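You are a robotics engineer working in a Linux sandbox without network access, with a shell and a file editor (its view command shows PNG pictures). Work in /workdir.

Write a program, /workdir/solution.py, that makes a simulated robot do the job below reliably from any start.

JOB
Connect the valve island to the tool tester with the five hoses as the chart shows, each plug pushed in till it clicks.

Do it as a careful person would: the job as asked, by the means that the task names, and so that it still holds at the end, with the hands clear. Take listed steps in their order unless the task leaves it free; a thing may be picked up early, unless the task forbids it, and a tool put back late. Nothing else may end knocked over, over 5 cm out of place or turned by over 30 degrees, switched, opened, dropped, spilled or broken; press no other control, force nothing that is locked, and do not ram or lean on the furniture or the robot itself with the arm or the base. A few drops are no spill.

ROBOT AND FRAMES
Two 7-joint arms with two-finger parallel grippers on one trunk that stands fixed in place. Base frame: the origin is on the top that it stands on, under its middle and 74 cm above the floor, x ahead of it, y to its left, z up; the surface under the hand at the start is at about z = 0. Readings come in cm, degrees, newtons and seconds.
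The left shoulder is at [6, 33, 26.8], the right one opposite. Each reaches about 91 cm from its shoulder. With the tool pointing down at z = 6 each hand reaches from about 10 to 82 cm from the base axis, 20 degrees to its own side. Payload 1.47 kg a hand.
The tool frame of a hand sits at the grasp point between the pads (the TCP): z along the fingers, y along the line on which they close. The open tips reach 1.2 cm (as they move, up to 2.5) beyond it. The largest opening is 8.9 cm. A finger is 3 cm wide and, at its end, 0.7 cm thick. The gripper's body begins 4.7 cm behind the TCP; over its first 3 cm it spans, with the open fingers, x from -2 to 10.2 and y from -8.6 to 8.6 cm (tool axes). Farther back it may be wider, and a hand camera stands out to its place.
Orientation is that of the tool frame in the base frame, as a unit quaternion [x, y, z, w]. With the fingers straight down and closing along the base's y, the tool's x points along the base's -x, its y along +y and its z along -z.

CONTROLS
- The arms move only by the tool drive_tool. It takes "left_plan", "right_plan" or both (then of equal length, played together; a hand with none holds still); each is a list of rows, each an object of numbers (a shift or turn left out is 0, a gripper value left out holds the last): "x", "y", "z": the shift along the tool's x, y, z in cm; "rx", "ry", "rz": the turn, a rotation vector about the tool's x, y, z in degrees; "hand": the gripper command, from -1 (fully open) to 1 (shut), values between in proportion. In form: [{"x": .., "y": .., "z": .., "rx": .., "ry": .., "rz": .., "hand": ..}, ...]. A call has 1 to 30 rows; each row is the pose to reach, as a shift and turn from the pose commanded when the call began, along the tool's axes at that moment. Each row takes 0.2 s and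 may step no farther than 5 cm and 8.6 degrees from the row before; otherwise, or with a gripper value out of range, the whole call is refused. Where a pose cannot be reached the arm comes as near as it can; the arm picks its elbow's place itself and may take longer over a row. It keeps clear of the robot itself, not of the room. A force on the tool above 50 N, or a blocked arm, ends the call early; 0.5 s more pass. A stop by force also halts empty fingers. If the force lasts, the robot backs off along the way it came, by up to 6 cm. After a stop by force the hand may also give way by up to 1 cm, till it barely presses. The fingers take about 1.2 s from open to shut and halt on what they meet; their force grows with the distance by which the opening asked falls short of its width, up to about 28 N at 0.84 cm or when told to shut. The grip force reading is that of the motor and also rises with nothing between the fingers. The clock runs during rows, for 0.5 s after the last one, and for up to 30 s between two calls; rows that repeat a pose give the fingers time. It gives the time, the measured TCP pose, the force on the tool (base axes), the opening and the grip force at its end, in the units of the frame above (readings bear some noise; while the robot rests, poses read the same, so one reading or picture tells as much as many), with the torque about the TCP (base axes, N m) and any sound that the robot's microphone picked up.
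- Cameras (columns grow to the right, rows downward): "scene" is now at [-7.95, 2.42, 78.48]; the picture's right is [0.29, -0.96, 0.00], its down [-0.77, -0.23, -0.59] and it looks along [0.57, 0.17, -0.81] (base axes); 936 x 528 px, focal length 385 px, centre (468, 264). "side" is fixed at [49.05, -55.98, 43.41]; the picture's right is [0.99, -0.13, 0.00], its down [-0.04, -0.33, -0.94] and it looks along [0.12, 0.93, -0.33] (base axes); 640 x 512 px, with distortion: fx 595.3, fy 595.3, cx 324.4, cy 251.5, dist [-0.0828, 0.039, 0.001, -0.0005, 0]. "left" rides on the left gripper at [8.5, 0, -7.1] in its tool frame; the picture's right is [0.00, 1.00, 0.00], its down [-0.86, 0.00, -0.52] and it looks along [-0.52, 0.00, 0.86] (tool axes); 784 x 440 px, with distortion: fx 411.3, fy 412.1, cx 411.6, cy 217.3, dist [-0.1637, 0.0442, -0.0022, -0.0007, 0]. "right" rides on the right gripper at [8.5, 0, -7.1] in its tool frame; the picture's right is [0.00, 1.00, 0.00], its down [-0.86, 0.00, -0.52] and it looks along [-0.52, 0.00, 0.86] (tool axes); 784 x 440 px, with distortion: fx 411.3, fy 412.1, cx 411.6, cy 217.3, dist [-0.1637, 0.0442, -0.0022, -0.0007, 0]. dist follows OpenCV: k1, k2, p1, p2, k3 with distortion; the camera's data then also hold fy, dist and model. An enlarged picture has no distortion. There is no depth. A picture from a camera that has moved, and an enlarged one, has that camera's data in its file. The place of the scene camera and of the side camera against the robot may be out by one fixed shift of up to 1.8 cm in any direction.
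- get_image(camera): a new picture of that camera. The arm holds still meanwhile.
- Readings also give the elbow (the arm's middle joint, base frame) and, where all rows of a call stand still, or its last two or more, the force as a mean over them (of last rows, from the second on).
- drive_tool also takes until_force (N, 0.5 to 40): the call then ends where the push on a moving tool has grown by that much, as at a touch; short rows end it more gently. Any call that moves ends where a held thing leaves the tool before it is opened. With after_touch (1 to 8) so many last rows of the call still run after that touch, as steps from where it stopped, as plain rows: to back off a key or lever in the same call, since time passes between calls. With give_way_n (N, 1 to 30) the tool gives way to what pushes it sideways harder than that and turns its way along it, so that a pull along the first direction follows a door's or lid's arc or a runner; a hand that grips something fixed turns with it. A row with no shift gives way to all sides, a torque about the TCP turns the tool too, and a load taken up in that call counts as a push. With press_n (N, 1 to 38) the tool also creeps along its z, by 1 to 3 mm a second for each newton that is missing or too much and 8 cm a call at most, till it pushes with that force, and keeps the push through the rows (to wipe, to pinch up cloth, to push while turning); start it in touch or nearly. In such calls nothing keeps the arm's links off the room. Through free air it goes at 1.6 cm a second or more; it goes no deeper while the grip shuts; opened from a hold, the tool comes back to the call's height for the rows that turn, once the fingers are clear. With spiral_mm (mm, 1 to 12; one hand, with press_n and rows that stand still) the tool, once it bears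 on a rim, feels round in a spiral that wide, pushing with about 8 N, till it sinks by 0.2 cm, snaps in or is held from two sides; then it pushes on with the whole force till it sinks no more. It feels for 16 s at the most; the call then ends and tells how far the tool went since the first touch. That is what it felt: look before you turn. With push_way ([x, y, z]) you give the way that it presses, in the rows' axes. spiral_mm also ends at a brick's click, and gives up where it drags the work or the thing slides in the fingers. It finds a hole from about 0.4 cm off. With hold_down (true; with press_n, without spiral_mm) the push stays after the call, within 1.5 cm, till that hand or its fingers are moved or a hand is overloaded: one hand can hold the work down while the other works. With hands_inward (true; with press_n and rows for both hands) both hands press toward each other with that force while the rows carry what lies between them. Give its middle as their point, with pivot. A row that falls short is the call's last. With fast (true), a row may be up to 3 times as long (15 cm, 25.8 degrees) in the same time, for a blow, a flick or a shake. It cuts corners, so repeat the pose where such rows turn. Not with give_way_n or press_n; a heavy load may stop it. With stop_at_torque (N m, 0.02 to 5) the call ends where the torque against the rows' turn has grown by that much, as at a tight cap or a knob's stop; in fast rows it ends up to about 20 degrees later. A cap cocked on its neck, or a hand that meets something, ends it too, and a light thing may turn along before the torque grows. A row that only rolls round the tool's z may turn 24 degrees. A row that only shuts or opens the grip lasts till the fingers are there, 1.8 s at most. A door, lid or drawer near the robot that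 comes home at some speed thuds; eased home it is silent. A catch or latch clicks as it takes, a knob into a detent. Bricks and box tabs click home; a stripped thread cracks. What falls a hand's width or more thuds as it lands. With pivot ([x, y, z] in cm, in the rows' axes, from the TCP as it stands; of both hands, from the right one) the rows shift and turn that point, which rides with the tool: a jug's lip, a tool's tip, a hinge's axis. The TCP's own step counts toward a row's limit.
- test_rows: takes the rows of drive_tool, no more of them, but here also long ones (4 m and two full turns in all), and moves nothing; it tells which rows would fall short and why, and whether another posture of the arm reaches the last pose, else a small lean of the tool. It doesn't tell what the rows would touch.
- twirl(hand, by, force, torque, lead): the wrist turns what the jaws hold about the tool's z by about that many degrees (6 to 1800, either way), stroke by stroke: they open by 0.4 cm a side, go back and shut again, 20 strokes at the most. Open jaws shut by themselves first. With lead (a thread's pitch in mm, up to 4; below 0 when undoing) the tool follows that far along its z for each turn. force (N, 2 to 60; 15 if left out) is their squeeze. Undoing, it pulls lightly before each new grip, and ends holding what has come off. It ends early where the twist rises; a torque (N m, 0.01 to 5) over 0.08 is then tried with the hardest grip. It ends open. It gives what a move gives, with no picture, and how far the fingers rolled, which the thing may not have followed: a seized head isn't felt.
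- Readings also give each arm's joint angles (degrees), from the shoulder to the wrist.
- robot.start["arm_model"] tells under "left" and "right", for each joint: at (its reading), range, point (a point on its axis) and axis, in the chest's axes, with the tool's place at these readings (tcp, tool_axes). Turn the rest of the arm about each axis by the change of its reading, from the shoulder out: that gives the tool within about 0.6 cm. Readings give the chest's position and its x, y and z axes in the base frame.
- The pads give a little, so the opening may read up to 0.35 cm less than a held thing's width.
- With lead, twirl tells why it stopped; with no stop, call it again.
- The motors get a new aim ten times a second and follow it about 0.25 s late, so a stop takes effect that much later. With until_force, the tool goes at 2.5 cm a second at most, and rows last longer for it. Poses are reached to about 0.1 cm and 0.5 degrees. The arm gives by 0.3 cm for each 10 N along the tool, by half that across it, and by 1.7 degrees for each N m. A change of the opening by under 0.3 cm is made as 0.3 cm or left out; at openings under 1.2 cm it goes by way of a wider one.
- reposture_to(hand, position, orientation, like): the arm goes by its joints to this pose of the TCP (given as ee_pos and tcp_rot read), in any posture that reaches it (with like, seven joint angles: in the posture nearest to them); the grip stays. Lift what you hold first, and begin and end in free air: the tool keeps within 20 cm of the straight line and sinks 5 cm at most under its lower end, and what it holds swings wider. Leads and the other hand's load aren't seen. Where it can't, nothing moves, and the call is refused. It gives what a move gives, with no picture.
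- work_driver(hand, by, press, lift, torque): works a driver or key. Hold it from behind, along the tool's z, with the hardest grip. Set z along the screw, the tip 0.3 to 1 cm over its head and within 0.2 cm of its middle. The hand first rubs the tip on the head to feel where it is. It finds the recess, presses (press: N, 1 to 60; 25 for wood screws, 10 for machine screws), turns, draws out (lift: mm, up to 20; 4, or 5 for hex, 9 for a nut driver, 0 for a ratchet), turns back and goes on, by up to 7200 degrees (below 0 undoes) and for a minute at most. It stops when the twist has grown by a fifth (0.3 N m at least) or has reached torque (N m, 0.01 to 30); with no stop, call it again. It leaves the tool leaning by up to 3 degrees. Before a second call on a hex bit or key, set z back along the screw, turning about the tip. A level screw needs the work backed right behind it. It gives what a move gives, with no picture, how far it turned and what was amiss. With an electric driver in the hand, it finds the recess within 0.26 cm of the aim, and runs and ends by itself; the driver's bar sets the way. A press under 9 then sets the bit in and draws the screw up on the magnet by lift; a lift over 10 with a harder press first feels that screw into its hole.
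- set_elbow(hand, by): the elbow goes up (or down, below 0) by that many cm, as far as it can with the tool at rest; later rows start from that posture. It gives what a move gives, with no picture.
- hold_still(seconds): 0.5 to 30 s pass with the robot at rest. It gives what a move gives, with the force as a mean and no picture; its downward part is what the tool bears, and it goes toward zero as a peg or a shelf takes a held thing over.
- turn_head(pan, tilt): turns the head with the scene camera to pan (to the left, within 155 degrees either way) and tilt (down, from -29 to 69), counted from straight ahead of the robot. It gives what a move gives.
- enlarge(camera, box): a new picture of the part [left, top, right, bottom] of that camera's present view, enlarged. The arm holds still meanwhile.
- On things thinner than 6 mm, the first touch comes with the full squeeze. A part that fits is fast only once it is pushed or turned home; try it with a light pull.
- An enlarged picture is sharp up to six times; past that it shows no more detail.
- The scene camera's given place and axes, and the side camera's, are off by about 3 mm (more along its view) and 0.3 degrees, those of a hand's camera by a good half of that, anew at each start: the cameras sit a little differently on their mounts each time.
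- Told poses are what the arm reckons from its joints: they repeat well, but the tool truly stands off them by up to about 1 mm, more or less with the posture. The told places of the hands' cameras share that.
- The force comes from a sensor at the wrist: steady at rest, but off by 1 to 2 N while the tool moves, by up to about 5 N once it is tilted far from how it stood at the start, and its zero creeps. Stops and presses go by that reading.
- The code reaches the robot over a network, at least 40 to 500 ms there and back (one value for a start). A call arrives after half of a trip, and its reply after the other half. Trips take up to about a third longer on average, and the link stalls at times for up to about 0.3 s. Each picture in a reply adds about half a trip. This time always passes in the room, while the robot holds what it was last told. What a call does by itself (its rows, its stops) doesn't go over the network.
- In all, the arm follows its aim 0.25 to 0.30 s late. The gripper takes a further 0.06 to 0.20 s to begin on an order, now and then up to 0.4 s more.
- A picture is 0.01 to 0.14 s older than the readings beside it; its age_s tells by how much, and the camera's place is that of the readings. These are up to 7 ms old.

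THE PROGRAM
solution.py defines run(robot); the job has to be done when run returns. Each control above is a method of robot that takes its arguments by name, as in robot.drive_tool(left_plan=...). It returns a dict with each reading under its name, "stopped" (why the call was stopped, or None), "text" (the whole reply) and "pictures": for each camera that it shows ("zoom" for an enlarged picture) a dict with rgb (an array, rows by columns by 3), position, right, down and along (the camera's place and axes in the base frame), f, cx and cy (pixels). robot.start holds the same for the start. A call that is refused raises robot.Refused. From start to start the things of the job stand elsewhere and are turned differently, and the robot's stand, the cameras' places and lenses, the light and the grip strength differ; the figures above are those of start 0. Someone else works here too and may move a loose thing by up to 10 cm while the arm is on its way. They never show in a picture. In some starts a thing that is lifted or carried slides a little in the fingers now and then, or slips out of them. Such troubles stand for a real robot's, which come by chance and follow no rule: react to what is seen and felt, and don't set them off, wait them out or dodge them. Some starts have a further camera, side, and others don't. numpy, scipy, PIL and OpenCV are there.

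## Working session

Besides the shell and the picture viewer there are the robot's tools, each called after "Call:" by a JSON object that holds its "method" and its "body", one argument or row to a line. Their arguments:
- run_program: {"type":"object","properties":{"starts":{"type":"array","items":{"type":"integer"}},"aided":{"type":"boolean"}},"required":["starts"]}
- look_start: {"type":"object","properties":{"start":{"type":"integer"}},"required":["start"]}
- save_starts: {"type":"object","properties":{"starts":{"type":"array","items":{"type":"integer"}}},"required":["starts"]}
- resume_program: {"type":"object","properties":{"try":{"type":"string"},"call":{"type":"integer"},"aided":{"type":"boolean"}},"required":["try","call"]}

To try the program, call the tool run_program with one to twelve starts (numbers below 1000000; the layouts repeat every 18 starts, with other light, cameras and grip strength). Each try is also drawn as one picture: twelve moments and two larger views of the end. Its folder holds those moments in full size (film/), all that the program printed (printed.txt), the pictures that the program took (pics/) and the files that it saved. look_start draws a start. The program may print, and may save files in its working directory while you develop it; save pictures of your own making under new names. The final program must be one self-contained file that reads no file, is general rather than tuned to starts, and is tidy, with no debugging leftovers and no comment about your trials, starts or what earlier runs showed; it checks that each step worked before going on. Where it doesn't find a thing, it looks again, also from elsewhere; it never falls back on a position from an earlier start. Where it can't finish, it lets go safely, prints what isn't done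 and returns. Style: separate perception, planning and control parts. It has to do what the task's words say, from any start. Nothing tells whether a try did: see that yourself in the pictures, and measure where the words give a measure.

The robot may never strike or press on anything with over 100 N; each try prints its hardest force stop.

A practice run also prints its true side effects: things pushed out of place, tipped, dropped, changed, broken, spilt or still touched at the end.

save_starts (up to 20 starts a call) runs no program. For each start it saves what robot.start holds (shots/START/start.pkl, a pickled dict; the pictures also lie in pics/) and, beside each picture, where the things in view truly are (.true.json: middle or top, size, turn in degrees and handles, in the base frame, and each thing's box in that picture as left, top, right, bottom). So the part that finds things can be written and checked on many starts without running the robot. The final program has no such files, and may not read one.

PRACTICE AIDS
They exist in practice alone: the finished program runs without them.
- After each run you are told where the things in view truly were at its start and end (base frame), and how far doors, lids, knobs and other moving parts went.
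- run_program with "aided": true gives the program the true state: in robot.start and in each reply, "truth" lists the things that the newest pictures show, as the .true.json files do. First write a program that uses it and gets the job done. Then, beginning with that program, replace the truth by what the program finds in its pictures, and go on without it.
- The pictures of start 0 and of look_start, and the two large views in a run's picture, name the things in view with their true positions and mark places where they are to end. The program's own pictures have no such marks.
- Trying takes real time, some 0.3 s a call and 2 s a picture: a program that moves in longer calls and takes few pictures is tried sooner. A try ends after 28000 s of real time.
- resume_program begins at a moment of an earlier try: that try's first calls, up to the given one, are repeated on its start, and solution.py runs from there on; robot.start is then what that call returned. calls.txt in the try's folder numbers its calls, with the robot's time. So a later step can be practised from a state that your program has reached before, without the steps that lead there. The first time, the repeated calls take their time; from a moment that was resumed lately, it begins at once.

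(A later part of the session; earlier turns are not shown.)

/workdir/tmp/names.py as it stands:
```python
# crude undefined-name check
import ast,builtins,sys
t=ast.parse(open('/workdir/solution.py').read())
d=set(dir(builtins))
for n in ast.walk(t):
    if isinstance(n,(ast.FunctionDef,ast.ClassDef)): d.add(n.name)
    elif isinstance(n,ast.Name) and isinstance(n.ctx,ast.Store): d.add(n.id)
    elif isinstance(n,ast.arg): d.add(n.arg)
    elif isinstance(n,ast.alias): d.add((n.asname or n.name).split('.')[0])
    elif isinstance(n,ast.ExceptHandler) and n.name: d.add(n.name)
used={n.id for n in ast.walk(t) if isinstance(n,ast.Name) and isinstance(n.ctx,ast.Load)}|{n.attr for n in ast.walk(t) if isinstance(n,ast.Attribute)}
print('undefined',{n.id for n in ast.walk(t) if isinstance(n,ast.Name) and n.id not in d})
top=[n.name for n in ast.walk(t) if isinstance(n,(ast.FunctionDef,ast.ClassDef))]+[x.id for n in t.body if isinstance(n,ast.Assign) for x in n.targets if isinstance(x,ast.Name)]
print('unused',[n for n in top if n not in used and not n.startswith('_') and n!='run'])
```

```bash
cd /workdir && cat src/3_*.py src/4_*.py
```

```text
# ----------------------------------------------------------------------------------------------
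# Planning: the arm's posture
# ----------------------------------------------------------------------------------------------

ELBOW_OUT = np.array([80.0, 40.0, -80.0, 110.0, 30.0, 80.0, 0.0])
POLE_FOOT = np.array([-3.0, 0.0, 0.0])


def plan_posture(model, pose, head):
    """Joint angles for a pose in the base frame, or None.

    The elbow swings away from the chart, as far as the pole of the robot's head leaves room.
    """
    pole, joints = np.linspace(POLE_FOOT, head, 30), ELBOW_OUT
    for swivel in range(64, -25, -8):
        joints = model.solve(pose, swivel, joints)
        if joints is None:
            return None
        shoulder, elbow, wrist = model.chain(joints)[0][[1, 3, 5]]
        links = np.vstack([np.linspace(shoulder, elbow, 10), np.linspace(elbow, wrist, 10)])
        within = np.all((joints > model.limits[:, 0] + 6) & (joints < model.limits[:, 1] - 6))
        if within and np.linalg.norm(links[:, None] - pole, axis=-1).min() > 16.0:
            return joints
    return None


# ----------------------------------------------------------------------------------------------
# Planning: grasps
# ----------------------------------------------------------------------------------------------

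PLUG_LEAN = 8.0             # keeps the hand's body off the box while a plug goes in
PLUG_OPENINGS = (2.5, 2.05)
HOSE_OPENING = 1.7
GRIP_BEHIND_TIP = 3.5
FINGERTIPS = np.array([0.0, 0.0, FINGER_END])


@dataclass
class Grasp:
    plug: Plug
    spot: np.ndarray            # where the fingers come down
    direction: np.ndarray       # of the hose there, toward the plug's tip
    reach: float                # how far the spot is from the plug's tip
    opening: float
    heading: float
    lean: float = 0.0
    roll: float = 0.0

    @property
    def on_plug(self):
        return self.reach < 5.0

    @property
    def width(self):
        return BODY_WIDTH if self.on_plug else HOSE_WIDTH

    @property
    def pose(self):
        """The tool's pose astride the thing, with the fingers' lowest edge on the table."""
        axes = tool_axes(self.heading, self.lean, self.roll)
        height = np.abs(axes[2, :2]) @ (FINGER_HALF_WIDTH, self.opening / 2 + FINGER_THICKNESS)
        pose = Pose.placing(FINGERTIPS, [*self.spot, self.width / 2], axes)
        return pose.backed((self.width / 2 - height) / axes[2, 2])


def hand_points(opening):
    """Points on the hand's outline, in its tool frame."""
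    gap = opening / 2
    sections = [(2.5, 1.6, gap + 0.7), (1.2, 1.6, gap + 1.5), (-0.7, 1.6, gap + 1.6), (-2.5, 1.6, gap + 2.0),
                (-3.5, 1.2, gap + 3.4), (-4.6, 1.2, gap + 5.3), (-5.6, 1.2, gap + 5.2), (-5.0, 2.8, 5.2),
                (-8.0, 3.1, 5.3), (-12.0, 3.5, 5.2), (-8.3, 5.8, 1.9)]
    points = [(a * x, b * y, z) for z, x, y in sections for a in (-1, 0, 1) for b in (-1, 0, 1)]
    return np.array(points + [(x, y, -6.5) for x in (7.0, 9.0, 10.6) for y in (-2.2, 2.2)])


def crowding(table, grasp):
    """The share of the fingers' room that is taken up; the fingers thicken upward, so plugs need more."""
    def strips(inner, outer):
        across = np.linspace(inner, outer, 8)
        return placed(patch_points((-1.7, 1.7, 18), np.r_[-across, across]), grasp.spot, grasp.direction)

    gap, back = grasp.opening / 2, grasp.opening / 2 + FINGER_THICKNESS
    under = table.read(table.things, strips(max(gap - 0.1, grasp.width / 2 + 0.35), back + 0.35)) > 0.5
    beside = table.read(table.bulky, strips(back, back + 0.7)) > 0.5
    return max(under.mean(), beside.mean())


def grasp_fits(bench, table, grasp, tolerance=1.0):
    """Whether the fingers have room there, and the hand keeps off the boxes."""
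    return (bench.inside_table(grasp.spot) > 0.3
            and bench.clearance(grasp.pose.apply(hand_points(grasp.opening))) > 0.4 / tolerance
            and crowding(table, grasp) < 0.015 * tolerance)


def plug_grasps(plug):
    """Grasps from which a plug can be pushed into a port."""
    return [Grasp(plug, plug.tip - GRIP_BEHIND_TIP * plug.direction, plug.direction, GRIP_BEHIND_TIP, opening,
                  heading_of(-plug.direction), PLUG_LEAN) for opening in PLUG_OPENINGS]


def hose_grasps(plug, best_reach, farthest):
    """Grasps along a plug's hose, the more handy ones first."""
    grasps = []
    for index in range(4, len(plug.hose) - 4, 2):
        reach = np.linalg.norm(plug.tip - plug.hose[0]) + index * TableMap.TRACE_STEP
        direction = plug.hose[index - 4] - plug.hose[index + 4]
        direction /= np.linalg.norm(direction)
        spot = plug.hose[index - 2:index + 3].mean(axis=0)
        grasps += [Grasp(plug, spot, direction, reach, HOSE_OPENING, heading)
                   for heading in (heading_of(direction), heading_of(-direction))
                   if reach <= farthest and abs(heading) < 135]
    return sorted(grasps, key=lambda grasp: abs(grasp.reach - best_reach) + abs(grasp.heading - 90) / 40)


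def wall_grasps(bench, plugs):
    """Grasps on a hose that lies along the boxes, with the wrist rolled away from them."""
    ranked = []
    for plug in plugs:
        on_plug = [Grasp(plug, plug.middle, plug.direction, NIPPLE_LENGTH + BODY_LENGTH / 2, 2.3, heading)
                   for heading in (heading_of(plug.direction), heading_of(-plug.direction))]
        for grasp in on_plug + hose_grasps(plug, 0.0, 26.0):
            for roll in (0, 8, 16, 22, 28) if grasp.on_plug else (0, 6, 11):
                # Far along the bench the stretched arm comes near the chart.
                cost = roll / grasp.width + 0.1 * grasp.spot[1] + (50 if grasp.spot[1] > bench.last - 4 else 0)
                ranked.append((cost, replace(grasp, roll=roll * np.sign(grasp.heading))))
    return [grasp for _, grasp in sorted(ranked, key=lambda entry: entry[0]) if grasp.spot[0] < bench.face + 9]


# ----------------------------------------------------------------------------------------------
# Planning: where the hoses wait
# ----------------------------------------------------------------------------------------------

def lane_range(bench):
    """The least and the greatest x for a hose that waits beside the boxes."""
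    return bench.face + 3.5, min(bench.front - 7.5, bench.face + 24)


def plan_lanes(bench, plugs):
    """The x of a lane for each colour, in the order in which the hoses lie."""
    order = sorted(plugs, key=lambda colour: np.mean([plug.middle[0] for plug in plugs[colour]] or lane_range(bench)))
    return dict(zip(order, np.linspace(*lane_range(bench), len(order))))


def is_in_the_way(bench, plugs):
    """Whether a loose hose lies where the finished loops are to lie."""
    return any(plug.middle[1] > bench.first + 5 for plug in plugs)


def staging_cost(colour, lane, waiting, bench):
    """How much drawing this hose into its lane would stir the other waiting hoses."""
    others = np.vstack([np.empty((0, 2))] + [np.vstack([plug.tip, plug.middle, plug.hose])
                                             for other, plugs in waiting.items() if other != colour for plug in plugs])
    in_lane = (np.abs(others[:, 0] - lane) < 2.0) & (others[:, 1] < bench.first + 2)
    return 4 * max(plug.covered for plug in waiting[colour]) + min(0.1 * in_lane.sum(), 2.0)


def staging_grasps(plugs):
    """Grasps near a hose's near end."""
    near = min(plugs, key=lambda plug: plug.middle[1])
    return hose_grasps(near, 11.0, 24.0) if near.direction[1] < 0 else hose_grasps(near, 39.0, 42.0)[:24]


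def staging_path(bench, grasp, lane, obstacle):
    """The fingers' way that draws a hose into its lane, with its far tip just beside the boxes."""
    whole = HOSE_LENGTH + 4
    end_x = lane + 0.3 * (np.mean(lane_range(bench)) + 2 - lane)
    far_tip = max(bench.first - 1.0, obstacle[1] + 7.5 + whole if end_x > obstacle[0] - 8 else -np.inf)
    end_y = far_tip - (whole - grasp.reach if grasp.plug.direction[1] < 0 else grasp.reach)
    entry_y = max(grasp.spot[1] - max(5.0, 0.6 * abs(lane - grasp.spot[0])), end_y)
    entry_x = max(lane, bench.face + 7.5) if entry_y > bench.first - 6 else lane
    axes = tool_axes(90.0 * np.sign(grasp.heading))
    return [grasp.pose.backed(5.0), Pose.placing(FINGERTIPS, [entry_x, entry_y, 5.0], axes),
            Pose.placing(FINGERTIPS, [lane, max(min(entry_y, bench.first - 10), end_y), 5.0], axes),
            Pose.placing(FINGERTIPS, [end_x, end_y, 4.0], axes)]


def urgency(bench, plug, port):
    """Hoses whose free ends will land clear of the waiting ones go first, then the outer ones."""
    landing = port.place[1] - 0.7 * HOSE_LENGTH - bench.first
    return plug.covered < 0.3, max(landing, 0.0), plug.middle[0]


def retrieving_move(port, grasp):
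    """The shift and the turn that lay a plugged-in hose back along the table."""
    place = port.place[:2] + (0.82 * grasp.reach - 2) * direction_of(-55.0)
    turn = np.clip(wrapped(-75.0 - heading_of(-grasp.direction)), -130 - grasp.heading, 130 - grasp.heading)
    return place - grasp.spot, turn


def carry_path(bench, start, goal):
    """The way from a lifted plug to above a port; a trailing hose is kept off the table's edge."""
    above = Pose(np.array([goal.position[0] + 3, goal.position[1], start.position[2]]), goal.axes)
    heading, path = heading_of(start.axes[:, 0]), []
    if abs(heading + 90) < 45:
        first, last = start.position[1] + 12, above.position[1] - 7
        for y in np.linspace(first, last, max(int((last - first) / 20) + 2, 0)):
            x = np.clip(start.position[0] - 4, bench.face + 8.5, bench.front - 16)
            path.append(Pose(np.array([x, y, start.position[2]]), tool_axes(-85.0, PLUG_LEAN)))
    return path + [above]


def clear_spot_shift(bench, table, plug, anchor=None):
    """The shortest shift that brings a plug to where the fingers have room for it, or None."""
    shifts = np.array([(dx, dy) for dx in np.arange(-14, 14.1, 1.0) for dy in np.arange(-4, 14.1, 1.0)])
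    for shift in shifts[np.argsort(np.linalg.norm(shifts, axis=1))]:
        moved = Plug(plug.colour, plug.middle + shift, plug.direction)
        grasp = replace(plug_grasps(moved)[0], opening=5.0)
        room = placed(patch_points((-4, 4, 17), np.linspace(-3.2, 3.2, 15)), moved.middle, moved.direction)
        slack = anchor is None or np.linalg.norm(moved.middle - anchor.place[:2]) < HOSE_LENGTH - 5
        if (slack and np.linalg.norm(shift) > 2 and bench.inside_table(moved.middle) > 4 and table.sees(room).all()
                and table.others(plug.colour, room).max() < 0.5
                and bench.clearance(grasp.pose.apply(hand_points(grasp.opening))) > 0.5):
            return shift
    return None


# ----------------------------------------------------------------------------------------------
# Control: the arm
# ----------------------------------------------------------------------------------------------

class Setback(Exception):
    """A step didn't work out; the job goes on from a new look."""


class Arm:
    """One arm with its hand and its camera, commanded in the bench frame."""

    def __init__(self, robot, side, frame):
        self.robot, self.side, self.frame = robot, side, frame
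        self.reply = robot.start
        self.model = ArmModel(robot.start["arm_model"][side], np.array(robot.start["chest position"]))
        self.head = np.array(robot.start["pictures"]["scene"]["position"], float)
        self.picture, self.picture_pose = robot.start["pictures"][side], self.pose

    def reading(self, name):
        return np.array(self.reply[f"{self.side}_{name}"], float)

    @property
    def pose(self):
        axes = Rotation.from_quat(self.reading("tcp_rot")).as_matrix()
        return Pose(self.reading("ee_pos") @ self.frame, self.frame.T @ axes)

    @property
    def force(self):
        steady = f"{self.side}_mean force" in self.reply
        return self.reading("mean force" if steady else "wrist_force") @ self.frame

    @property
    def width(self):
        return float(self.reading("width"))

    @property
    def holds_something(self):
        return 0.2 < self.width < 1.62

    @property
    def heard_click(self):
        return any(line.startswith("heard") and ("snap" in line or "click" in line)
                   for line in self.reply["text"].splitlines())

    def in_base(self, pose):
        return Pose(self.frame @ pose.position, self.frame @ pose.axes)

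    def posture(self, pose):
        return plan_posture(self.model, self.in_base(pose), self.head)

    def drive(self, steps, opening=None, **options):
        """One call of rows, each a shift and a turn in the bench frame; tells why it stopped."""
        axes = self.pose.axes
        rows = [dict(zip(("x", "y", "z", "rx", "ry", "rz"), map(float, np.r_[shift @ axes, turn @ axes])))
                for shift, turn in steps]
        if opening is not None:
            rows[0]["hand"] = float(np.clip(1 - 2 * opening / FULL_OPENING, -1, 1))
        self.reply = self.robot.drive_tool(**{f"{self.side}_plan": rows}, **options)
        return self.reply["stopped"]

    def nudge(self, shift, step=1.0, **options):
        """Shift the tool from its commanded pose, which also holds under a load."""
        count = max(1, int(np.ceil(np.linalg.norm(shift) / step)))
        return self.drive([(np.asarray(shift, float) * (i + 1) / count, np.zeros(3)) for i in range(count)], **options)

    def grip(self, opening):
        self.nudge(np.zeros(3), opening=opening)

    def follow(self, *poses, step=3.0, opening=None):
        """Take the unloaded tool through some poses in straight lines."""
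        path, last = [], self.pose
        for pose in poses:
            shift = pose.position - last.position
            turn = Rotation.from_matrix(pose.axes @ last.axes.T).as_rotvec()
            count = max(1, int(np.ceil(max(np.linalg.norm(shift) / step, np.degrees(np.linalg.norm(turn)) / 7.5))))
            path += [Pose(last.position + shift * part, Rotation.from_rotvec(turn * part).as_matrix() @ last.axes)
                     for part in np.arange(1, count + 1) / count]
            last = pose
        for first in range(0, len(path), 30):
            start = self.pose
            stopped = self.drive([(pose.position - start.position,
                                   Rotation.from_matrix(pose.axes @ start.axes.T).as_rotvec(degrees=True))
                                  for pose in path[first:first + 30]], opening)
            if stopped:
                raise Setback(f"a move was stopped: {stopped}")
        if np.linalg.norm(self.pose.position - last.position) > 1.0:
            raise Setback("a move fell short")

    def reposture(self, pose, joints):
        """Go by the joints to a pose of the base frame."""
        self.reply = self.robot.reposture_to(
            hand=self.side, position=pose.position.tolist(), like=joints.tolist(),
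            orientation=Rotation.from_matrix(pose.axes).as_quat().tolist())

    def travel(self, pose):
        """Go through free air to a pose, with the elbow away from the chart."""
        joints = self.posture(pose)
        if joints is None:
            raise Setback("a pose is out of reach")
        try:
            self.reposture(self.in_base(pose), joints)
        except self.robot.Refused:
            self.follow(pose)
        if self.reply["stopped"]:
            raise Setback(f"a move was stopped: {self.reply['stopped']}")

    def rise(self, height, opening=None):
        """Lift the tool straight up to that height, if it is lower."""
        pose = self.pose
        if pose.position[2] < height - 0.5 or opening is not None:
            self.follow(pose.shifted(UP * max(height - pose.position[2], 0)), opening=opening)

    def look(self, past_fingers=False):
        """A picture from the hand camera; its free view ends where the fingers begin, unless told."""
        self.picture = self.robot.get_image(camera=self.side)["pictures"][self.side]
        self.picture_pose = self.pose
        camera = Camera(self.picture, self.frame)
        if not past_fingers:
            finger_end = FINGER_END - 1.3 * (self.width / FULL_OPENING) ** 3
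            camera.free_rows = camera.project(self.pose.apply([FINGER_HALF_WIDTH + 0.2, 0, finger_end + 0.1]))[1]
        return camera

    def zoom(self, points):
        """An enlarged picture of some points."""
        in_tool = (np.asarray(points) - self.pose.position) @ self.pose.axes
        camera = Camera(self.picture, self.frame)
        pixels, size = camera.project(self.picture_pose.apply(in_tool)), np.array(camera.rgb.shape[1::-1])
        half = np.clip((np.ptp(pixels, axis=0) / size).max(), 1 / 6, 0.95) * size / 2
        middle = np.clip((pixels.min(axis=0) + pixels.max(axis=0)) / 2, half, size - half)
        box = [int(value) for value in np.r_[middle - half, middle + half]]
        return Camera(self.robot.enlarge(camera=self.side, box=box)["pictures"]["zoom"], self.frame)


# ----------------------------------------------------------------------------------------------
# Control: taking, laying down and pushing in
# ----------------------------------------------------------------------------------------------

ARM_GIVE = 0.03             # cm for each newton along the fingers
PUSH_LIMIT = 33.0


def touch_down(arm, pose):
    """Bring the fingers down on the table at a pose, and ease off; tells the TCP's height at the touch."""
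    arm.follow(pose.backed(1.6), step=2.5)
    free = arm.force[2]
    arm.nudge(2.1 * pose.axes[:, 2], step=0.25, until_force=4.0)
    height = arm.pose.position[2]
    arm.nudge(UP * (0.12 + ARM_GIVE * max(arm.force[2] - free, 0)))
    if height > pose.position[2] + 0.35:
        raise Setback("the fingers came down on something")
    return height


def close_on(arm, grasp):
    """Shut the fingers; a rolled hand follows its lower finger down."""
    sink = abs(np.sin(np.radians(grasp.roll))) * ((grasp.opening - grasp.width) / 2 + 0.2)
    arm.nudge(-sink * UP, opening=0.0)
    check_hold(arm, grasp)


def check_hold(arm, grasp):
    least, most = (1.2, 1.62) if grasp.on_plug else (0.2, 0.8)
    if not least < arm.width < most:
        raise Setback(f"the fingers read {arm.width:.2f} cm")


def lay_down(arm, height, opening):
    """Lower the tool toward that height, or till it touches, and let go."""
    if arm.pose.position[2] > height:
        arm.nudge(UP * (height - arm.pose.position[2]), until_force=5.0)
    arm.grip(opening)


def push_home(arm, tip, hole):
    """Push the held plug at a hole, yielding sideways. Tells whether it clicked, and how far it sank."""
    free, clicked, touch = arm.force, False, None
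    step = np.array([-0.6, 0.0, 0.0])
    for _ in range(26):
        arm.nudge(step, step=0.25)
        load = arm.force - free
        depth = hole[0] - arm.pose.apply(tip)[0]
        if touch is None and load[0] > 2.5:
            touch = depth
        sunk = 0.0 if touch is None else depth - touch
        clicked = arm.heard_click
        on_face = load[0] > 12.0 and sunk < 0.25 and depth < 0.8
        if clicked or on_face or load[0] > PUSH_LIMIT or depth > 2.6 or arm.reply["stopped"]:
            break
        advance = 0.15 if np.linalg.norm(load[1:]) > 4.0 else 0.3
        step = np.array([-advance, 0.015 * load[1], 0.015 * load[2] - (0.15 * advance if load[0] > 2.5 else 0)])
    unload(arm, free)
    return clicked and holds_fast(arm, free), sunk


def unload(arm, free):
    """Give way till the tool bears no more than it did in free air."""
    for _ in range(4):
        load = arm.force - free
        if np.linalg.norm(load) < 2.5:
            break
        arm.nudge(load * (0.052, 0.02, 0.02) + UP * 0.008 * load[0], step=0.5)


def holds_fast(arm, free):
    """Try a seated plug with a light pull."""
    seat = arm.pose.position[0]
    arm.nudge([0.3, 0, 0], step=0.3)
    fast = free[0] - arm.force[0] > 2.0 and arm.pose.position[0] - seat < 0.25
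    arm.nudge([-0.25, 0, 0], step=0.3)
    return fast
```

```bash
cd /workdir && cat src/5_*.py src/9_*.py; cat mk.sh
```

```text
# ----------------------------------------------------------------------------------------------
# The job
# ----------------------------------------------------------------------------------------------

SEARCH_HEADING = -45.0      # the bench lies across the robot's left front
SEARCH_STATIONS = ((29, 52), (30, 68), (29, 60), (29, 42), (35, 50), (24, 52), (26, 74), (35, 66))
CHART_VIEWS = ((14, -10, 36, 70, -10), (16, -20, 38, 70, -25), (15, -2, 32, 76, -2), (12, -6, 42, 62, -8))
SURVEY_SHIFTS = ((0, 0, 0), (-2, 7, -3), (1, -9, 0), (-1, 14, 2), (2, -16, -4))
TRAVEL_HEIGHT = 14.0
CARRY_HEIGHT = 10.0
HOVER = 10.0
PROBES = ((0, 0), (0, 1), (0, -1), (1, 0), (-1, 0), (0, 2), (0, -2), (1, 1), (-1, -1), (-1, 1), (1, -1))
PROBE_STEP = 0.28
INSERT_AXES = tool_axes(0.0, PLUG_LEAN)
HELD_TIP = np.array([-3.5, 0.0, 2.6])       # where a well-held plug's tip is in the tool frame
SEATED_GAP = 0.9
MOST_STEPS = 70
MOST_SETBACKS_IN_A_ROW = 10


class Job:
    def __init__(self, robot):
        self.robot = robot
        frame = turn_about_z(SEARCH_HEADING)
        self.arm, self.idle_arm = Arm(robot, "left", frame), Arm(robot, "right", frame)
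        self.bench = None
        self.wiring = {}
        self.connected = set()
        self.lanes = {}
        self.aim_error = np.zeros(3)
        self.setbacks = 0
        self.failed_spots = []

    # Getting to know the bench.

    def make_room(self):
        """Swing the right arm aside and bring the left one over the bench."""
        joints = self.idle_arm.reading("joint angles") - 65 * np.eye(7)[0]
        pose = self.idle_arm.model.chain(joints)[2]
        self.idle_arm.reposture(pose.shifted(UP * max(40 - pose.position[2], 0)), joints)
        self.arm.rise(46.0)
        self.arm.travel(Pose(np.array([20.0, 50.0, 44.0]), tool_axes(0.0)))

    def search_ports(self):
        """Look along the bench till both rows of ports are found."""
        rows = []
        for x, y in SEARCH_STATIONS:
            cameras = []
            for place, tilt in (((x - 7, y, 24), 42), ((x, y, 19), 62)):
                self.arm.travel(Pose.viewing(place, tilt))
                cameras.append(self.arm.look())
            row = find_port_row(cameras, np.arange(x - 30, x - 15, 0.4), np.arange(y - 20, y + 20, 0.12),
                                np.arange(0.5, 9, 0.12), rows)
            if row is not None:
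                rows.append(row)
            if len(rows) == 2:
                return sorted(rows, key=lambda row: row[0, 1])
        raise Setback("the ports weren't found")

    def measure_ports(self, row):
        """Take a close look at a row of ports: their places and their labels."""
        middle = row.mean(axis=0)
        corners = [row[0] + (0, -2.6, -2), row[-1] + (0, 2.6, -2), row[0] + (0, -2.6, 4), row[-1] + (0, 2.6, 4)]
        for heading in (0.0, -12.0, -24.0, -36.0):
            # Both views have the same axes, so an error in the camera's mount shifts all ports alike.
            poses = [Pose.viewing(middle + turn_about_z(heading) @ offset, 59, heading)
                     for offset in ((12.5, 0, 16.0), (16.0, 0, 11.0))]
            if any(self.arm.posture(pose.shifted([1.0, 1.0, 0])) is None for pose in poses):
                continue
            cameras = []
            for pose in poses:
                self.arm.travel(pose)
                cameras.append(self.arm.zoom(corners))
            places = refine_port_row(cameras, row)
            if places is not None:
                pitch = places[1, 1] - places[0, 1]
                return [Port(place, port_label(cameras[1], place, pitch)) for place in places]
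        raise Setback("a row of ports couldn't be measured")

    def read_wiring(self):
        middle = np.array([self.bench.face, (self.bench.first + self.bench.last) / 2, 0.0])
        lines = {}
        for *offset, tilt, heading in CHART_VIEWS:
            self.arm.travel(Pose.viewing(middle + offset, tilt, heading))
            seen = read_chart(self.arm.look(past_fingers=True), middle + (-20, -3, 18))
            lines.update({colour: labels for colour, labels in seen.items() if is_legible(labels, self.bench.ports)})
            wiring = match_chart(lines, self.bench.ports) if len(lines) == HOSE_COUNT else None
            if wiring:
                return wiring
        raise Setback("the chart couldn't be read")

    def learn_bench(self):
        self.make_room()
        rows = [self.measure_ports(row) for row in self.search_ports()[::-1]][::-1]
        self.bench = Bench(rows)
        self.wiring = self.read_wiring()

    # Looking at the hoses.

    def survey(self):
        """Look down on the table, from another place after a setback: its map, and the loose plugs by colour."""
        arm, bench = self.arm, self.bench
        arm.rise(TRAVEL_HEIGHT, opening=2.4 if abs(arm.width - 2.4) > 0.8 else None)
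        place = np.array([bench.face + 23, bench.first + (3 if self.connected else 12), 50.0])
        place += SURVEY_SHIFTS[self.setbacks % len(SURVEY_SHIFTS)]
        arm.travel(Pose.viewing(place, 21))
        camera = arm.look()
        if np.isinf(bench.front):
            bench.front, bench.end = table_edges(camera, bench)
        table = TableMap(camera, bench, (bench.face - 6, place[1] - 46), (42, 96), 10)
        plugs = {}
        for colour, ports in self.wiring.items():
            seated = [table.seated_plug(colour, port) for port in ports if port in self.connected]
            if len(seated) < 2:
                plugs[colour] = table.plugs(colour, seated)
        return table, plugs

    def inspect(self, row):
        """Look down on a row of ports: for each, how far its plug stands off its seat, or None."""
        self.arm.rise(TRAVEL_HEIGHT + 4, opening=2.4)
        middle = np.mean([port.place for port in row], axis=0)
        self.arm.travel(Pose.viewing(middle + (10, 0, 22), 36))
        camera = self.arm.zoom([row[0].place + (-1, -2, 0), row[-1].place + (8, 2, 0)])
        white = white_of(camera.rgb)
        colours = {port: colour for colour, ports in self.wiring.items() for port in ports}
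        return {port: plug_gap(camera, port, colours[port], white) for port in row}

    def look_again(self, grasp):
        """From close above a grasp, that grasp as the thing now lies."""
        self.arm.travel(grasp.pose.backed(HOVER))
        table = TableMap(self.arm.look(), self.bench, grasp.spot - 9, (18, 18), 22)
        colour = grasp.plug.colour
        if grasp.on_plug:
            found = [(plug, plug.tip - grasp.reach * plug.direction, plug.direction) for plug in table.plugs(colour)]
        elif (hose := table.hose_at(colour, grasp.spot)) is not None:
            found = [(grasp.plug, hose[0], hose[1] * np.sign(hose[1] @ grasp.direction))]
        else:
            found = []
        for plug, spot, direction in found:
            turn = wrapped(heading_of(direction) - heading_of(grasp.direction))
            new = replace(grasp, plug=plug, spot=spot, direction=direction, heading=grasp.heading + turn)
            if np.linalg.norm(spot - grasp.spot) < 2.0 and abs(turn) < 25:
                if grasp_fits(self.bench, table, new, tolerance=2.0):
                    return new
        raise Setback(f"the {COLOURS[colour]} hose doesn't lie as it did")

    # Handling the hoses.

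    def first_fitting(self, table, grasps):
        """The first grasp that has room, is within reach and hasn't failed twice."""
        for grasp in grasps:
            failures = sum(np.linalg.norm(grasp.spot - spot) < 1.2 for spot in self.failed_spots)
            if failures < 2 and grasp_fits(self.bench, table, grasp) and self.arm.posture(grasp.pose) is not None:
                return grasp
        return None

    def take(self, grasp):
        """Take hold of a plug or a hose; tells the grasp as it was made and the table's height."""
        self.failed_spots.append(grasp.spot)
        grasp = self.look_again(grasp)
        self.arm.follow(grasp.pose.backed(7.5), opening=grasp.opening)
        table_height = touch_down(self.arm, grasp.pose) - grasp.pose.position[2]
        close_on(self.arm, grasp)
        return grasp, table_height

    def shift_by(self, grasp, shift, turn=0.0):
        """Take a hose or a plug and lay it down a little way off."""
        grasp, _ = self.take(grasp)
        goal = replace(grasp, spot=grasp.spot + shift, heading=grasp.heading + turn).pose
        self.arm.follow(grasp.pose.backed(5.5), goal.shifted(5 * UP))
        check_hold(self.arm, grasp)
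        lay_down(self.arm, goal.position[2] + 0.5, grasp.opening)

    def stage_one(self, table, waiting):
        """Draw one of the hoses that are in the way into its lane, or first off the boxes."""
        for colour in sorted(waiting, key=lambda c: staging_cost(c, self.lanes[c], waiting, self.bench)):
            grasp = self.first_fitting(table, staging_grasps(waiting[colour]))
            if grasp is not None:
                grasp, _ = self.take(grasp)
                other_base = self.idle_arm.model.points[0] @ self.arm.frame
                self.arm.follow(*staging_path(self.bench, grasp, self.lanes[colour], other_base))
                check_hold(self.arm, grasp)
                return lay_down(self.arm, grasp.pose.position[2] + 0.5, grasp.opening)
        for plugs in waiting.values():
            grasp = self.first_fitting(table, wall_grasps(self.bench, plugs))
            if grasp is not None:
                return self.shift_by(grasp, (self.bench.face + 13 - grasp.spot[0], -2.0))
        raise Setback("no hose can be drawn aside")

    def free_plug(self, table, plugs, anchor=None):
        """Move one of some plugs by its hose to where the fingers have room for it."""
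        for plug in plugs:
            grasp = self.first_fitting(table, hose_grasps(plug, 8.0, 15.0))
            shift = clear_spot_shift(self.bench, table, plug, anchor)
            if grasp is not None and shift is not None:
                return self.shift_by(grasp, shift)
        for plug in plugs:
            grasp = self.first_fitting(table, hose_grasps(plug, 15.0, 42.0 if anchor is None else 25.0))
            if grasp is not None:
                return self.shift_by(grasp, -7.0 * grasp.direction)
        raise Setback("no plug can be freed")

    def retrieve(self, table, colour, port):
        """Lay a hose that is plugged in at one end back along the table, so that its other end shows."""
        plug = table.seated_plug(colour, port)
        table.trace(plug)
        grasps = [grasp for grasp in hose_grasps(plug, 42.0, 42.0)
                  if grasp.reach > 18 and self.bench.inside_table(grasp.spot) > 2.0 and abs(grasp.heading) < 100]
        grasp = self.first_fitting(table, grasps)
        if grasp is None:
            raise Setback(f"the {COLOURS[colour]} hose's free end is out of sight")
        self.shift_by(grasp, *retrieving_move(port, grasp))

    # Plugging in.

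    def see_tip(self, tip):
        camera = self.arm.zoom(self.arm.pose.apply([tip + (-2.2, -1, 0), tip + (2.6, 1, 0)]))
        return held_tip(camera, self.arm.pose, tip[2])

    def connect(self, grasp, port):
        """Take a plug and push it into a port till it clicks; failing that, lay it down again."""
        arm = self.arm
        grasp, table_height = self.take(grasp)
        tip = (np.r_[grasp.plug.tip, table_height + BODY_WIDTH / 2] - arm.pose.position) @ arm.pose.axes * (1, 0, 1)
        first_seen = self.see_tip(tip)
        lifted = arm.pose.shifted(UP * (CARRY_HEIGHT - arm.pose.position[2]))
        path = [lifted] + carry_path(self.bench, lifted, Pose.placing(tip, port.place + (1.0, 0, 0), INSERT_AXES))
        arm.follow(lifted)
        for pose in path[1:]:
            check_hold(arm, grasp)
            arm.travel(pose)
        entered = self.insert(grasp, port, tip, first_seen)
        if not entered:
            arm.follow(path[-1])
            arm.travel(path[-2])
            raise Setback("the plug didn't go in")
        arm.grip(2.3)
        if port not in self.connected:
            self.settle(next(row for row in self.bench.rows if port in row))

    def insert(self, grasp, port, tip, first_seen):
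        """Feel for the hole with the held plug, and push it home. Tells whether it is in the hole."""
        arm = self.arm
        for probe in PROBES:
            check_hold(arm, grasp)
            seen = self.see_tip(tip)
            slide = 0.0 if None in (seen, first_seen) else seen - first_seen
            if abs(slide) > 1.3:
                break
            now = slid_tip(tip, slide)
            aim = port.place + self.aim_error + PROBE_STEP * np.r_[0, probe]
            standoff = 0.7 + 0.6 * abs(slide)
            arm.follow(Pose.placing(now, aim + (standoff + 0.6, 0, 0), INSERT_AXES), step=2.0)
            arm.follow(Pose.placing(now, aim + (standoff, 0, 0), INSERT_AXES))
            seated, sunk = push_home(arm, now, aim)
            if seated:
                self.connected.add(port)
                if abs(slide) < 0.25:
                    self.aim_error = (self.aim_error + arm.pose.apply(now) + (NIPPLE_LENGTH, 0, 0) - port.place) / 2
            if seated or sunk > 0.45:
                return True
            arm.nudge([max(aim[0] + standoff + 0.6 - arm.pose.apply(now)[0], 0.1), 0, 0])
        return False

    def reseat(self, port, gap):
        """Take a plug that sits only part way in its port, and push it home."""
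        arm, hole = self.arm, port.place + self.aim_error
        pose = Pose.placing(HELD_TIP + (-0.2, 0, 0), hole + (gap - NIPPLE_LENGTH, 0, 0), INSERT_AXES)
        arm.travel(pose.backed(HOVER))
        arm.follow(pose.backed(3.0), opening=2.4)
        if arm.nudge(3.0 * INSERT_AXES[:, 2], step=0.4, until_force=5.0):
            raise Setback("the fingers came down on something")
        arm.grip(0.0)
        if arm.width > 1.2 and push_home(arm, HELD_TIP, hole)[0]:
            self.connected.add(port)
        arm.grip(2.3)

    def settle(self, row):
        """See which of a row's plugs are home, and push on those that are only part way in."""
        for _ in range(3):
            gaps = self.inspect(row)
            self.connected -= set(row)
            self.connected |= {port for port, gap in gaps.items() if gap is not None and gap < SEATED_GAP}
            loose = [port for port, gap in gaps.items() if gap is not None and gap >= SEATED_GAP]
            if not loose:
                return
            self.reseat(loose[0], gaps[loose[0]])
        raise Setback("a plug won't go home")

    # The order of work.

    def finish_hose(self, table, colour, plugs):
        """Go on with a hose that has one end plugged in."""
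        anchor, port = sorted(self.wiring[colour], key=lambda port: port not in self.connected)
        if not plugs:
            if self.setbacks == 0:
                raise Setback(f"the {COLOURS[colour]} hose's free end is out of sight")
            return self.retrieve(table, colour, anchor)
        grasp = self.first_fitting(table, plug_grasps(plugs[0]))
        if grasp is None:
            return self.free_plug(table, plugs, anchor)
        self.connect(grasp, port)

    def begin_hose(self, table, plugs):
        """Plug the far end of a waiting hose into its farther port."""
        far = [plug for found in plugs.values() for plug in found if plug.direction[1] > -0.2]
        far.sort(key=lambda plug: urgency(self.bench, plug, self.wiring[plug.colour][0]), reverse=True)
        grasp = self.first_fitting(table, [grasp for plug in far for grasp in plug_grasps(plug)])
        if grasp is None:
            return self.free_plug(table, far)
        self.connect(grasp, self.wiring[grasp.plug.colour][0])

    def step(self):
        """Look at the table and do the next thing."""
        table, plugs = self.survey()
        self.lanes = self.lanes or plan_lanes(self.bench, plugs)
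        begun = [colour for colour in plugs if self.connected & set(self.wiring[colour])]
        waiting = {colour: found for colour, found in plugs.items() if is_in_the_way(self.bench, found)}
        if begun:
            self.finish_hose(table, begun[0], plugs[begun[0]])
        elif waiting and self.setbacks < MOST_SETBACKS_IN_A_ROW - 3:
            self.stage_one(table, waiting)
        else:
            self.begin_hose(table, plugs)

    def let_go(self):
        """Lay down whatever the fingers hold."""
        if self.arm.holds_something and self.arm.pose.position[0] > self.bench.face + 5:
            lay_down(self.arm, FINGER_END + 1.5, 2.4)
        else:
            self.arm.grip(2.4)

    def work(self):
        self.learn_bench()
        for _ in range(MOST_STEPS):
            try:
                if len(self.connected) < len(self.bench.ports):
                    self.step()
                else:
                    for row in self.bench.rows:
                        self.settle(row)
                    if len(self.connected) == len(self.bench.ports):
                        break
                self.setbacks, self.failed_spots = 0, []
            except (Setback, self.robot.Refused):
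                self.let_go()
                self.setbacks += 1
                if self.setbacks == MOST_SETBACKS_IN_A_ROW:
                    break
        self.survey()


def run(robot):
    Job(robot).work()


# ---- development harness ----
import time as _t, pickle as _pk
np.set_printoptions(precision=2, suppress=True, linewidth=220)
_log = open('log.txt', 'w')
def LOG(*a):
    print(*a, file=_log, flush=True)
class _Spy:
    def __init__(s, r):
        s._r = r; s.start = r.start; s.Refused = r.Refused; s.n = 0; s.job = None
    def __getattr__(s, name):
        f = getattr(s._r, name)
        def g(**kw):
            import sys
            who = []; fr = sys._getframe(1)
            while fr and len(who) < 4: who.append(fr.f_code.co_name); fr = fr.f_back
            who = '<'.join(w for w in who if w not in ('drive', 'reposture'))
            try: r = f(**kw)
            except s.Refused as e:
                s.n += 1; LOG(s.n, 'REFUSED', name, who, e); raise
            s.n += 1
            if 'left_ee_pos' in r and name not in ('get_image', 'enlarge'):
                F = turn_about_z(-45); R = F.T @ Rotation.from_quat(r['left_tcp_rot']).as_matrix()
                std = ('time', 'chest', 'head ', 'left_', 'right_', 'left joints', 'right joints')
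                LOG(s.n, r['time'], who, 'p', np.array(r['left_ee_pos']) @ F, 'h%.0f' % heading_of(R[:, 0]), 'F', np.array(r.get('left_mean force', r['left_wrist_force'])) @ F,
                    'w', r['left_width'], 'q', [int(v) for v in r['left_joint angles']] if name == 'reposture_to' or 'follow' in who else '', *[l for l in r['text'].split('\n') if not l.startswith(std)])
            else: LOG(s.n, name, who)
            return r
        return g
def _wrap(owner, name, show):
    get = (lambda: owner[name]) if isinstance(owner, dict) else (lambda: getattr(owner, name))
    f = get()
    def g(*a, **k):
        r = f(*a, **k); show(r, *a); return r
    if isinstance(owner, dict): owner[name] = g
    else: setattr(owner, name, g)
_PAL = np.array([[0,0,255],[0,220,255],[0,180,0],[255,60,0],[0,0,0],[255,255,255]], np.uint8)
def _show_plugs(r, m, colour, *a):
    LOG('   plugs', COLOURS[colour], [(p.middle.round(2).tolist(), round(heading_of(p.direction)), len(p.hose), round(p.covered, 1)) for p in r])
_wrap(TableMap, 'plugs', _show_plugs)
_wrap(globals(), 'find_port_row', lambda r, *a: LOG('   row', None if r is None else r[[0, 4]].ravel()))
_wrap(globals(), 'refine_port_row', lambda r, *a: LOG('   fine', None if r is None else r[[0, 4]].ravel()))
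_wrap(globals(), 'read_chart', lambda r, *a: LOG('   chart', list(r)))
_wrap(globals(), 'match_chart', lambda r, l, ports: LOG('   wiring', r and {COLOURS[c]: [ports.index(p) for p in v] for c, v in r.items()}))
_wrap(globals(), 'held_tip', lambda r, *a: LOG('   held tip', r))
def _pre(owner, name, show):
    f = getattr(owner, name)
    def g(*a, **k):
        show(*a); return f(*a, **k)
    setattr(owner, name, g)
_pre(Job, 'take', lambda j, g: LOG('## take', COLOURS[g.plug.colour], g.spot, 'r%.1f h%.0f o%.1f roll%.0f' % (g.reach, g.heading, g.opening, g.roll)))
_wrap(Job, 'look_again', lambda g, j, g0: LOG('   again', g.spot - g0.spot, 'dh %.1f' % (g.heading - g0.heading)))
_pre(Job, 'connect', lambda j, g, p: LOG('   port', j.bench.ports.index(p), p.place))
_wrap(Job, 'connect', lambda r, j, g, p: LOG('   aim', j.aim_error))
_pre(Job, 'see_tip', lambda j, t: LOG('   tip', t))
_wrap(globals(), 'push_home', lambda r, a, t, h: LOG('   pushed', bool(r[0]), '%.2f' % r[1], a.pose.apply(t) - h))
_wrap(globals(), 'plan_lanes', lambda r, *a: LOG('   lanes', {COLOURS[c]: round(float(v), 1) for c, v in r.items()}))
_init = Setback.__init__
def _sb(self, *a): _init(self, *a); LOG('   SETBACK', *a)
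Setback.__init__ = _sb
_run = run
def run(robot):
    try: _run(_Spy(robot))
    except Exception:
        import traceback; LOG(traceback.format_exc()); print('CRASH', traceback.format_exc()[-150:])
_wrap(globals(), 'table_edges', lambda r, *a: LOG('   edges', r))
_pre(Job, 'shift_by', lambda j, g, s, t=0: LOG('## shift', np.array(s), t))
_wrap(Job, 'inspect', lambda r, *a: LOG('## gaps', [None if v is None else round(float(v), 2) for v in r.values()]))
_pre(Job, 'reseat', lambda j, p, g: LOG('## reseat', j.bench.ports.index(p), g))
_pre(Job, 'retrieve', lambda j, *a: LOG('## retrieve'))
#!/bin/bash
cd /workdir
if [ "$1" = clean ]; then cat src/[1-5]_*.py > solution.py; else cat src/[1-5]_*.py src/9_dev.py $1 > solution.py; fi
python3 -m py_compile solution.py
```

```bash
cd /workdir && cat > tmp/g.sh <<'EOF'
#!/bin/bash
for r in "$@"; do echo "== $r"; grep -E '^##|^   (SETB|lanes|again|held|pushed|edges|port)|REFUS|Error' runs/$r/log.txt | cut -c1-140 | sed -E 's/(\.[0-9]{2})[0-9]{6,}/\1/g; s/np.float64//g; s/^   port ([0-9]) .*/   port\1/; s/^   again/   ag/; s/^   held tip/   ht/; s/^   pushed/   pu/; s/\[ +/[/g; s/ +\]/]/g; s/([0-9.]) +/\1 /g' | awk '/^   (ag|ht|pu)/{printf "%s",substr($0,3);next}{printf "\n%s",$0}' | awk '/^   port/{p=$1;next}{print p" "$0;p=""}'; echo; done
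EOF
./mk.sh && python3 tmp/names.py
```

```text
undefined set()
unused []
```

Call:
{"method": "run_program", "body": {
  "starts": [0,4,8,16]
}}

```text
start 0: the program ran to its end; ended at 527 s after 403 calls; force stops 0; side effects: none; picture: runs/014_start0/film.png
truly, at the start (base frame, cm): blue hose middle [48.4, 36.0, 0.4]; blue hose plug middle [32.3, 19.8, 0.7], turned 134.0 degrees; blue hose plug middle [65.0, 51.7, 0.7], turned 130.0 degrees; green hose middle [46.1, 23.0, 0.4]; green hose plug middle [33.9, 3.7, 0.7], turned 148.0 degrees; green hose plug middle [60.5, 40.8, 0.7], turned 135.0 degrees; red hose middle [64.4, 19.7, 0.4]; red hose plug middle [47.7, 4.1, 0.7], turned 133.0 degrees; red hose plug middle [81.3, 35.1, 0.7], turned 133.0 degrees; yellow hose middle [55.3, 23.1, 0.5]; yellow hose plug middle [42.5, 4.1, 0.7], turned 143.0 degrees; yellow hose plug middle [66.7, 42.8, 0.7], turned 151.0 degrees; black hose middle [60.4, 28.0, 0.4]; black hose plug middle [41.9, 14.6, 0.7], turned -55.0 degrees; black hose plug middle [77.8, 42.6, 0.7], turned -47.0 degrees; air line chart middle [30.6, 54.4, 16.8], turned 62.0 degrees
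truly, at the end (base frame, cm): blue hose middle [53.3, 27.7, 2.7]; blue hose plug middle [36.2, 25.1, 4.2], turned -130.0 degrees; blue hose plug middle [55.0, 43.9, 4.2], turned -45.0 degrees; green hose middle [54.3, 27.1, 2.9]; green hose plug middle [38.7, 27.6, 4.2], turned -133.0 degrees; green hose plug middle [52.4, 41.3, 4.2], turned -122.0 degrees; red hose middle [58.2, 32.8, 2.2]; red hose plug middle [41.3, 30.2, 4.2], turned -133.0 degrees; red hose plug middle [60.1, 48.9, 4.2], turned 12.0 degrees; yellow hose middle [-8.0, -30.4, -2.8]; yellow hose plug middle [-15.5, -40.1, -18.0], turned -30.0 degrees; yellow hose plug middle [5.3, -14.4, 0.7], turned -38.0 degrees; black hose middle [60.9, 33.5, 2.2]; black hose plug middle [46.4, 35.2, 4.2], turned -130.0 degrees; black hose plug middle [57.5, 46.4, 4.2], turned -128.0 degrees

start 4: the program ran to its end; ended at 594 s after 440 calls; force stops 0; side effects: none; picture: runs/014_start4/film.png
truly, at the start (base frame, cm): blue hose middle [56.3, 27.0, 0.4]; blue hose plug middle [40.7, 10.3, 0.7], turned 137.0 degrees; blue hose plug middle [71.9, 43.6, 0.7], turned 137.0 degrees; green hose middle [42.9, 27.4, 0.4]; green hose plug middle [28.4, 9.7, 0.7], turned -40.0 degrees; green hose plug middle [57.6, 44.9, 0.7], turned 140.0 degrees; red hose middle [59.6, 17.9, 0.4]; red hose plug middle [42.9, 2.3, 0.7], turned 133.0 degrees; red hose plug middle [76.4, 33.4, 0.7], turned 133.0 degrees; yellow hose middle [56.0, 34.3, 0.4]; yellow hose plug middle [39.5, 18.6, 0.7], turned -47.0 degrees; yellow hose plug middle [72.7, 49.9, 0.7], turned -47.0 degrees; black hose middle [55.7, 19.3, 0.4]; black hose plug middle [39.0, 3.8, 0.7], turned -47.0 degrees; black hose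 plug middle [72.7, 34.6, 0.7], turned 132.0 degrees; air line chart middle [30.2, 50.3, 16.8], turned 54.0 degrees
truly, at the end (base frame, cm): blue hose middle [53.3, 27.7, 2.7]; blue hose plug middle [36.2, 25.1, 4.2], turned -131.0 degrees; blue hose plug middle [55.0, 43.9, 4.2], turned 32.0 degrees; green hose middle [54.3, 27.1, 2.9]; green hose plug middle [38.7, 27.6, 4.2], turned -130.0 degrees; green hose plug middle [52.4, 41.3, 4.1], turned -49.0 degrees; red hose middle [58.3, 32.8, 2.2]; red hose plug middle [41.3, 30.2, 4.2], turned -133.0 degrees; red hose plug middle [60.1, 48.9, 4.2], turned 21.0 degrees; yellow hose middle [60.8, 35.4, 2.1]; yellow hose plug middle [43.8, 32.7, 4.2], turned -132.0 degrees; yellow hose plug middle [62.6, 51.5, 4.2], turned 19.0 degrees; black hose middle [60.9, 33.5, 2.2]; black hose plug middle [46.4, 35.3, 4.2], turned -132.0 degrees; black hose plug middle [57.5, 46.4, 4.2], turned -98.0 degrees

start 8: the program ran to its end; ended at 694 s after 524 calls; force stops 0; side effects: none; picture: runs/014_start8/film.png
truly, at the start (base frame, cm): blue hose middle [58.4, 29.3, 0.4]; blue hose plug middle [42.3, 13.0, 0.7], turned -45.0 degrees; blue hose plug middle [74.6, 45.4, 0.7], turned -45.0 degrees; green hose middle [50.7, 36.8, 0.4]; green hose plug middle [33.8, 21.4, 0.7], turned 131.0 degrees; green hose plug middle [67.7, 52.0, 0.7], turned 132.0 degrees; red hose middle [52.9, 23.6, 0.6]; red hose plug middle [42.0, 3.7, 0.7], turned 141.0 degrees; red hose plug middle [57.8, 45.5, 0.8], turned 154.0 degrees; yellow hose middle [53.2, 29.9, 0.4]; yellow hose plug middle [37.6, 13.2, 0.7], turned -43.0 degrees; yellow hose plug middle [68.9, 46.4, 0.7], turned -44.0 degrees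; black hose middle [65.8, 23.3, 0.4]; black hose plug middle [50.4, 6.4, 0.7], turned 136.0 degrees; black hose plug middle [80.6, 40.7, 0.7], turned 142.0 degrees; air line chart middle [30.7, 46.8, 16.8], turned 47.0 degrees
truly, at the end (base frame, cm): blue hose middle [52.5, 26.8, 3.0]; blue hose plug middle [36.2, 25.0, 4.1], turned 56.0 degrees; blue hose plug middle [55.0, 43.9, 4.1], turned 83.0 degrees; green hose middle [21.1, 8.9, 0.6]; green hose plug middle [16.1, -12.2, 0.8], turned 6.0 degrees; green hose plug middle [35.8, 24.7, 0.7], turned -59.0 degrees; red hose middle [57.6, 31.8, 3.3]; red hose plug middle [41.3, 30.2, 4.2], turned 48.0 degrees; red hose plug middle [60.1, 48.9, 4.1], turned -151.0 degrees; yellow hose middle [60.0, 34.5, 2.3]; yellow hose plug middle [43.8, 32.7, 4.1], turned -158.0 degrees; yellow hose plug middle [62.6, 51.5, 4.1], turned 49.0 degrees; black hose middle [60.9, 33.5, 2.2]; black hose plug middle [46.4, 35.2, 4.2], turned -120.0 degrees; black hose plug middle [57.5, 46.4, 4.2], turned -134.0 degrees

start 16: the program ran to its end; ended at 651 s after 499 calls; force stops 0; side effects: none; picture: runs/014_start16/film.png
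truly, at the start (base frame, cm): blue hose middle [51.9, 31.9, 0.4]; blue hose plug middle [38.0, 13.8, 0.7], turned -39.0 degrees; blue hose plug middle [63.5, 51.4, 0.7], turned -27.0 degrees; green hose middle [53.3, 38.5, 0.7]; green hose plug middle [34.4, 25.5, 0.7], turned 125.0 degrees; green hose plug middle [71.9, 51.9, 0.8], turned 120.0 degrees; red hose middle [61.6, 17.8, 0.4]; red hose plug middle [44.8, 2.3, 0.7], turned 132.0 degrees; red hose plug middle [78.6, 33.1, 0.7], turned 132.0 degrees; yellow hose middle [63.2, 35.4, 0.4]; yellow hose plug middle [46.3, 20.0, 0.7], turned -48.0 degrees; yellow hose plug middle [80.2, 50.7, 0.7], turned -48.0 degrees; black hose middle [58.3, 23.1, 0.4]; black hose plug middle [43.0, 6.1, 0.7], turned -42.0 degrees; black hose plug middle [73.6, 40.0, 0.7], turned 138.0 degrees; air line chart middle [27.0, 57.0, 16.8], turned 30.0 degrees
truly, at the end (base frame, cm): blue hose middle [56.7, 31.3, 2.4]; blue hose plug middle [39.7, 28.6, 4.2], turned -132.0 degrees; blue hose plug middle [58.5, 47.4, 4.2], turned -49.0 degrees; green hose middle [57.8, 30.7, 2.8]; green hose plug middle [42.3, 31.1, 4.2], turned -138.0 degrees; green hose plug middle [56.0, 44.9, 4.2], turned -64.0 degrees; red hose middle [61.8, 36.4, 2.1]; red hose plug middle [44.8, 33.7, 4.2], turned -133.0 degrees; red hose plug middle [63.6, 52.5, 4.2], turned -117.0 degrees; yellow hose middle [64.5, 38.9, 2.9]; yellow hose plug middle [47.4, 36.2, 4.2], turned -132.0 degrees; yellow hose plug middle [66.2, 55.0, 4.2], turned 22.0 degrees; black hose middle [64.4, 37.0, 2.1]; black hose plug middle [49.9, 38.8, 4.1], turned -122.0 degrees; black hose plug middle [61.1, 50.0, 4.2], turned -123.0 degrees
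```

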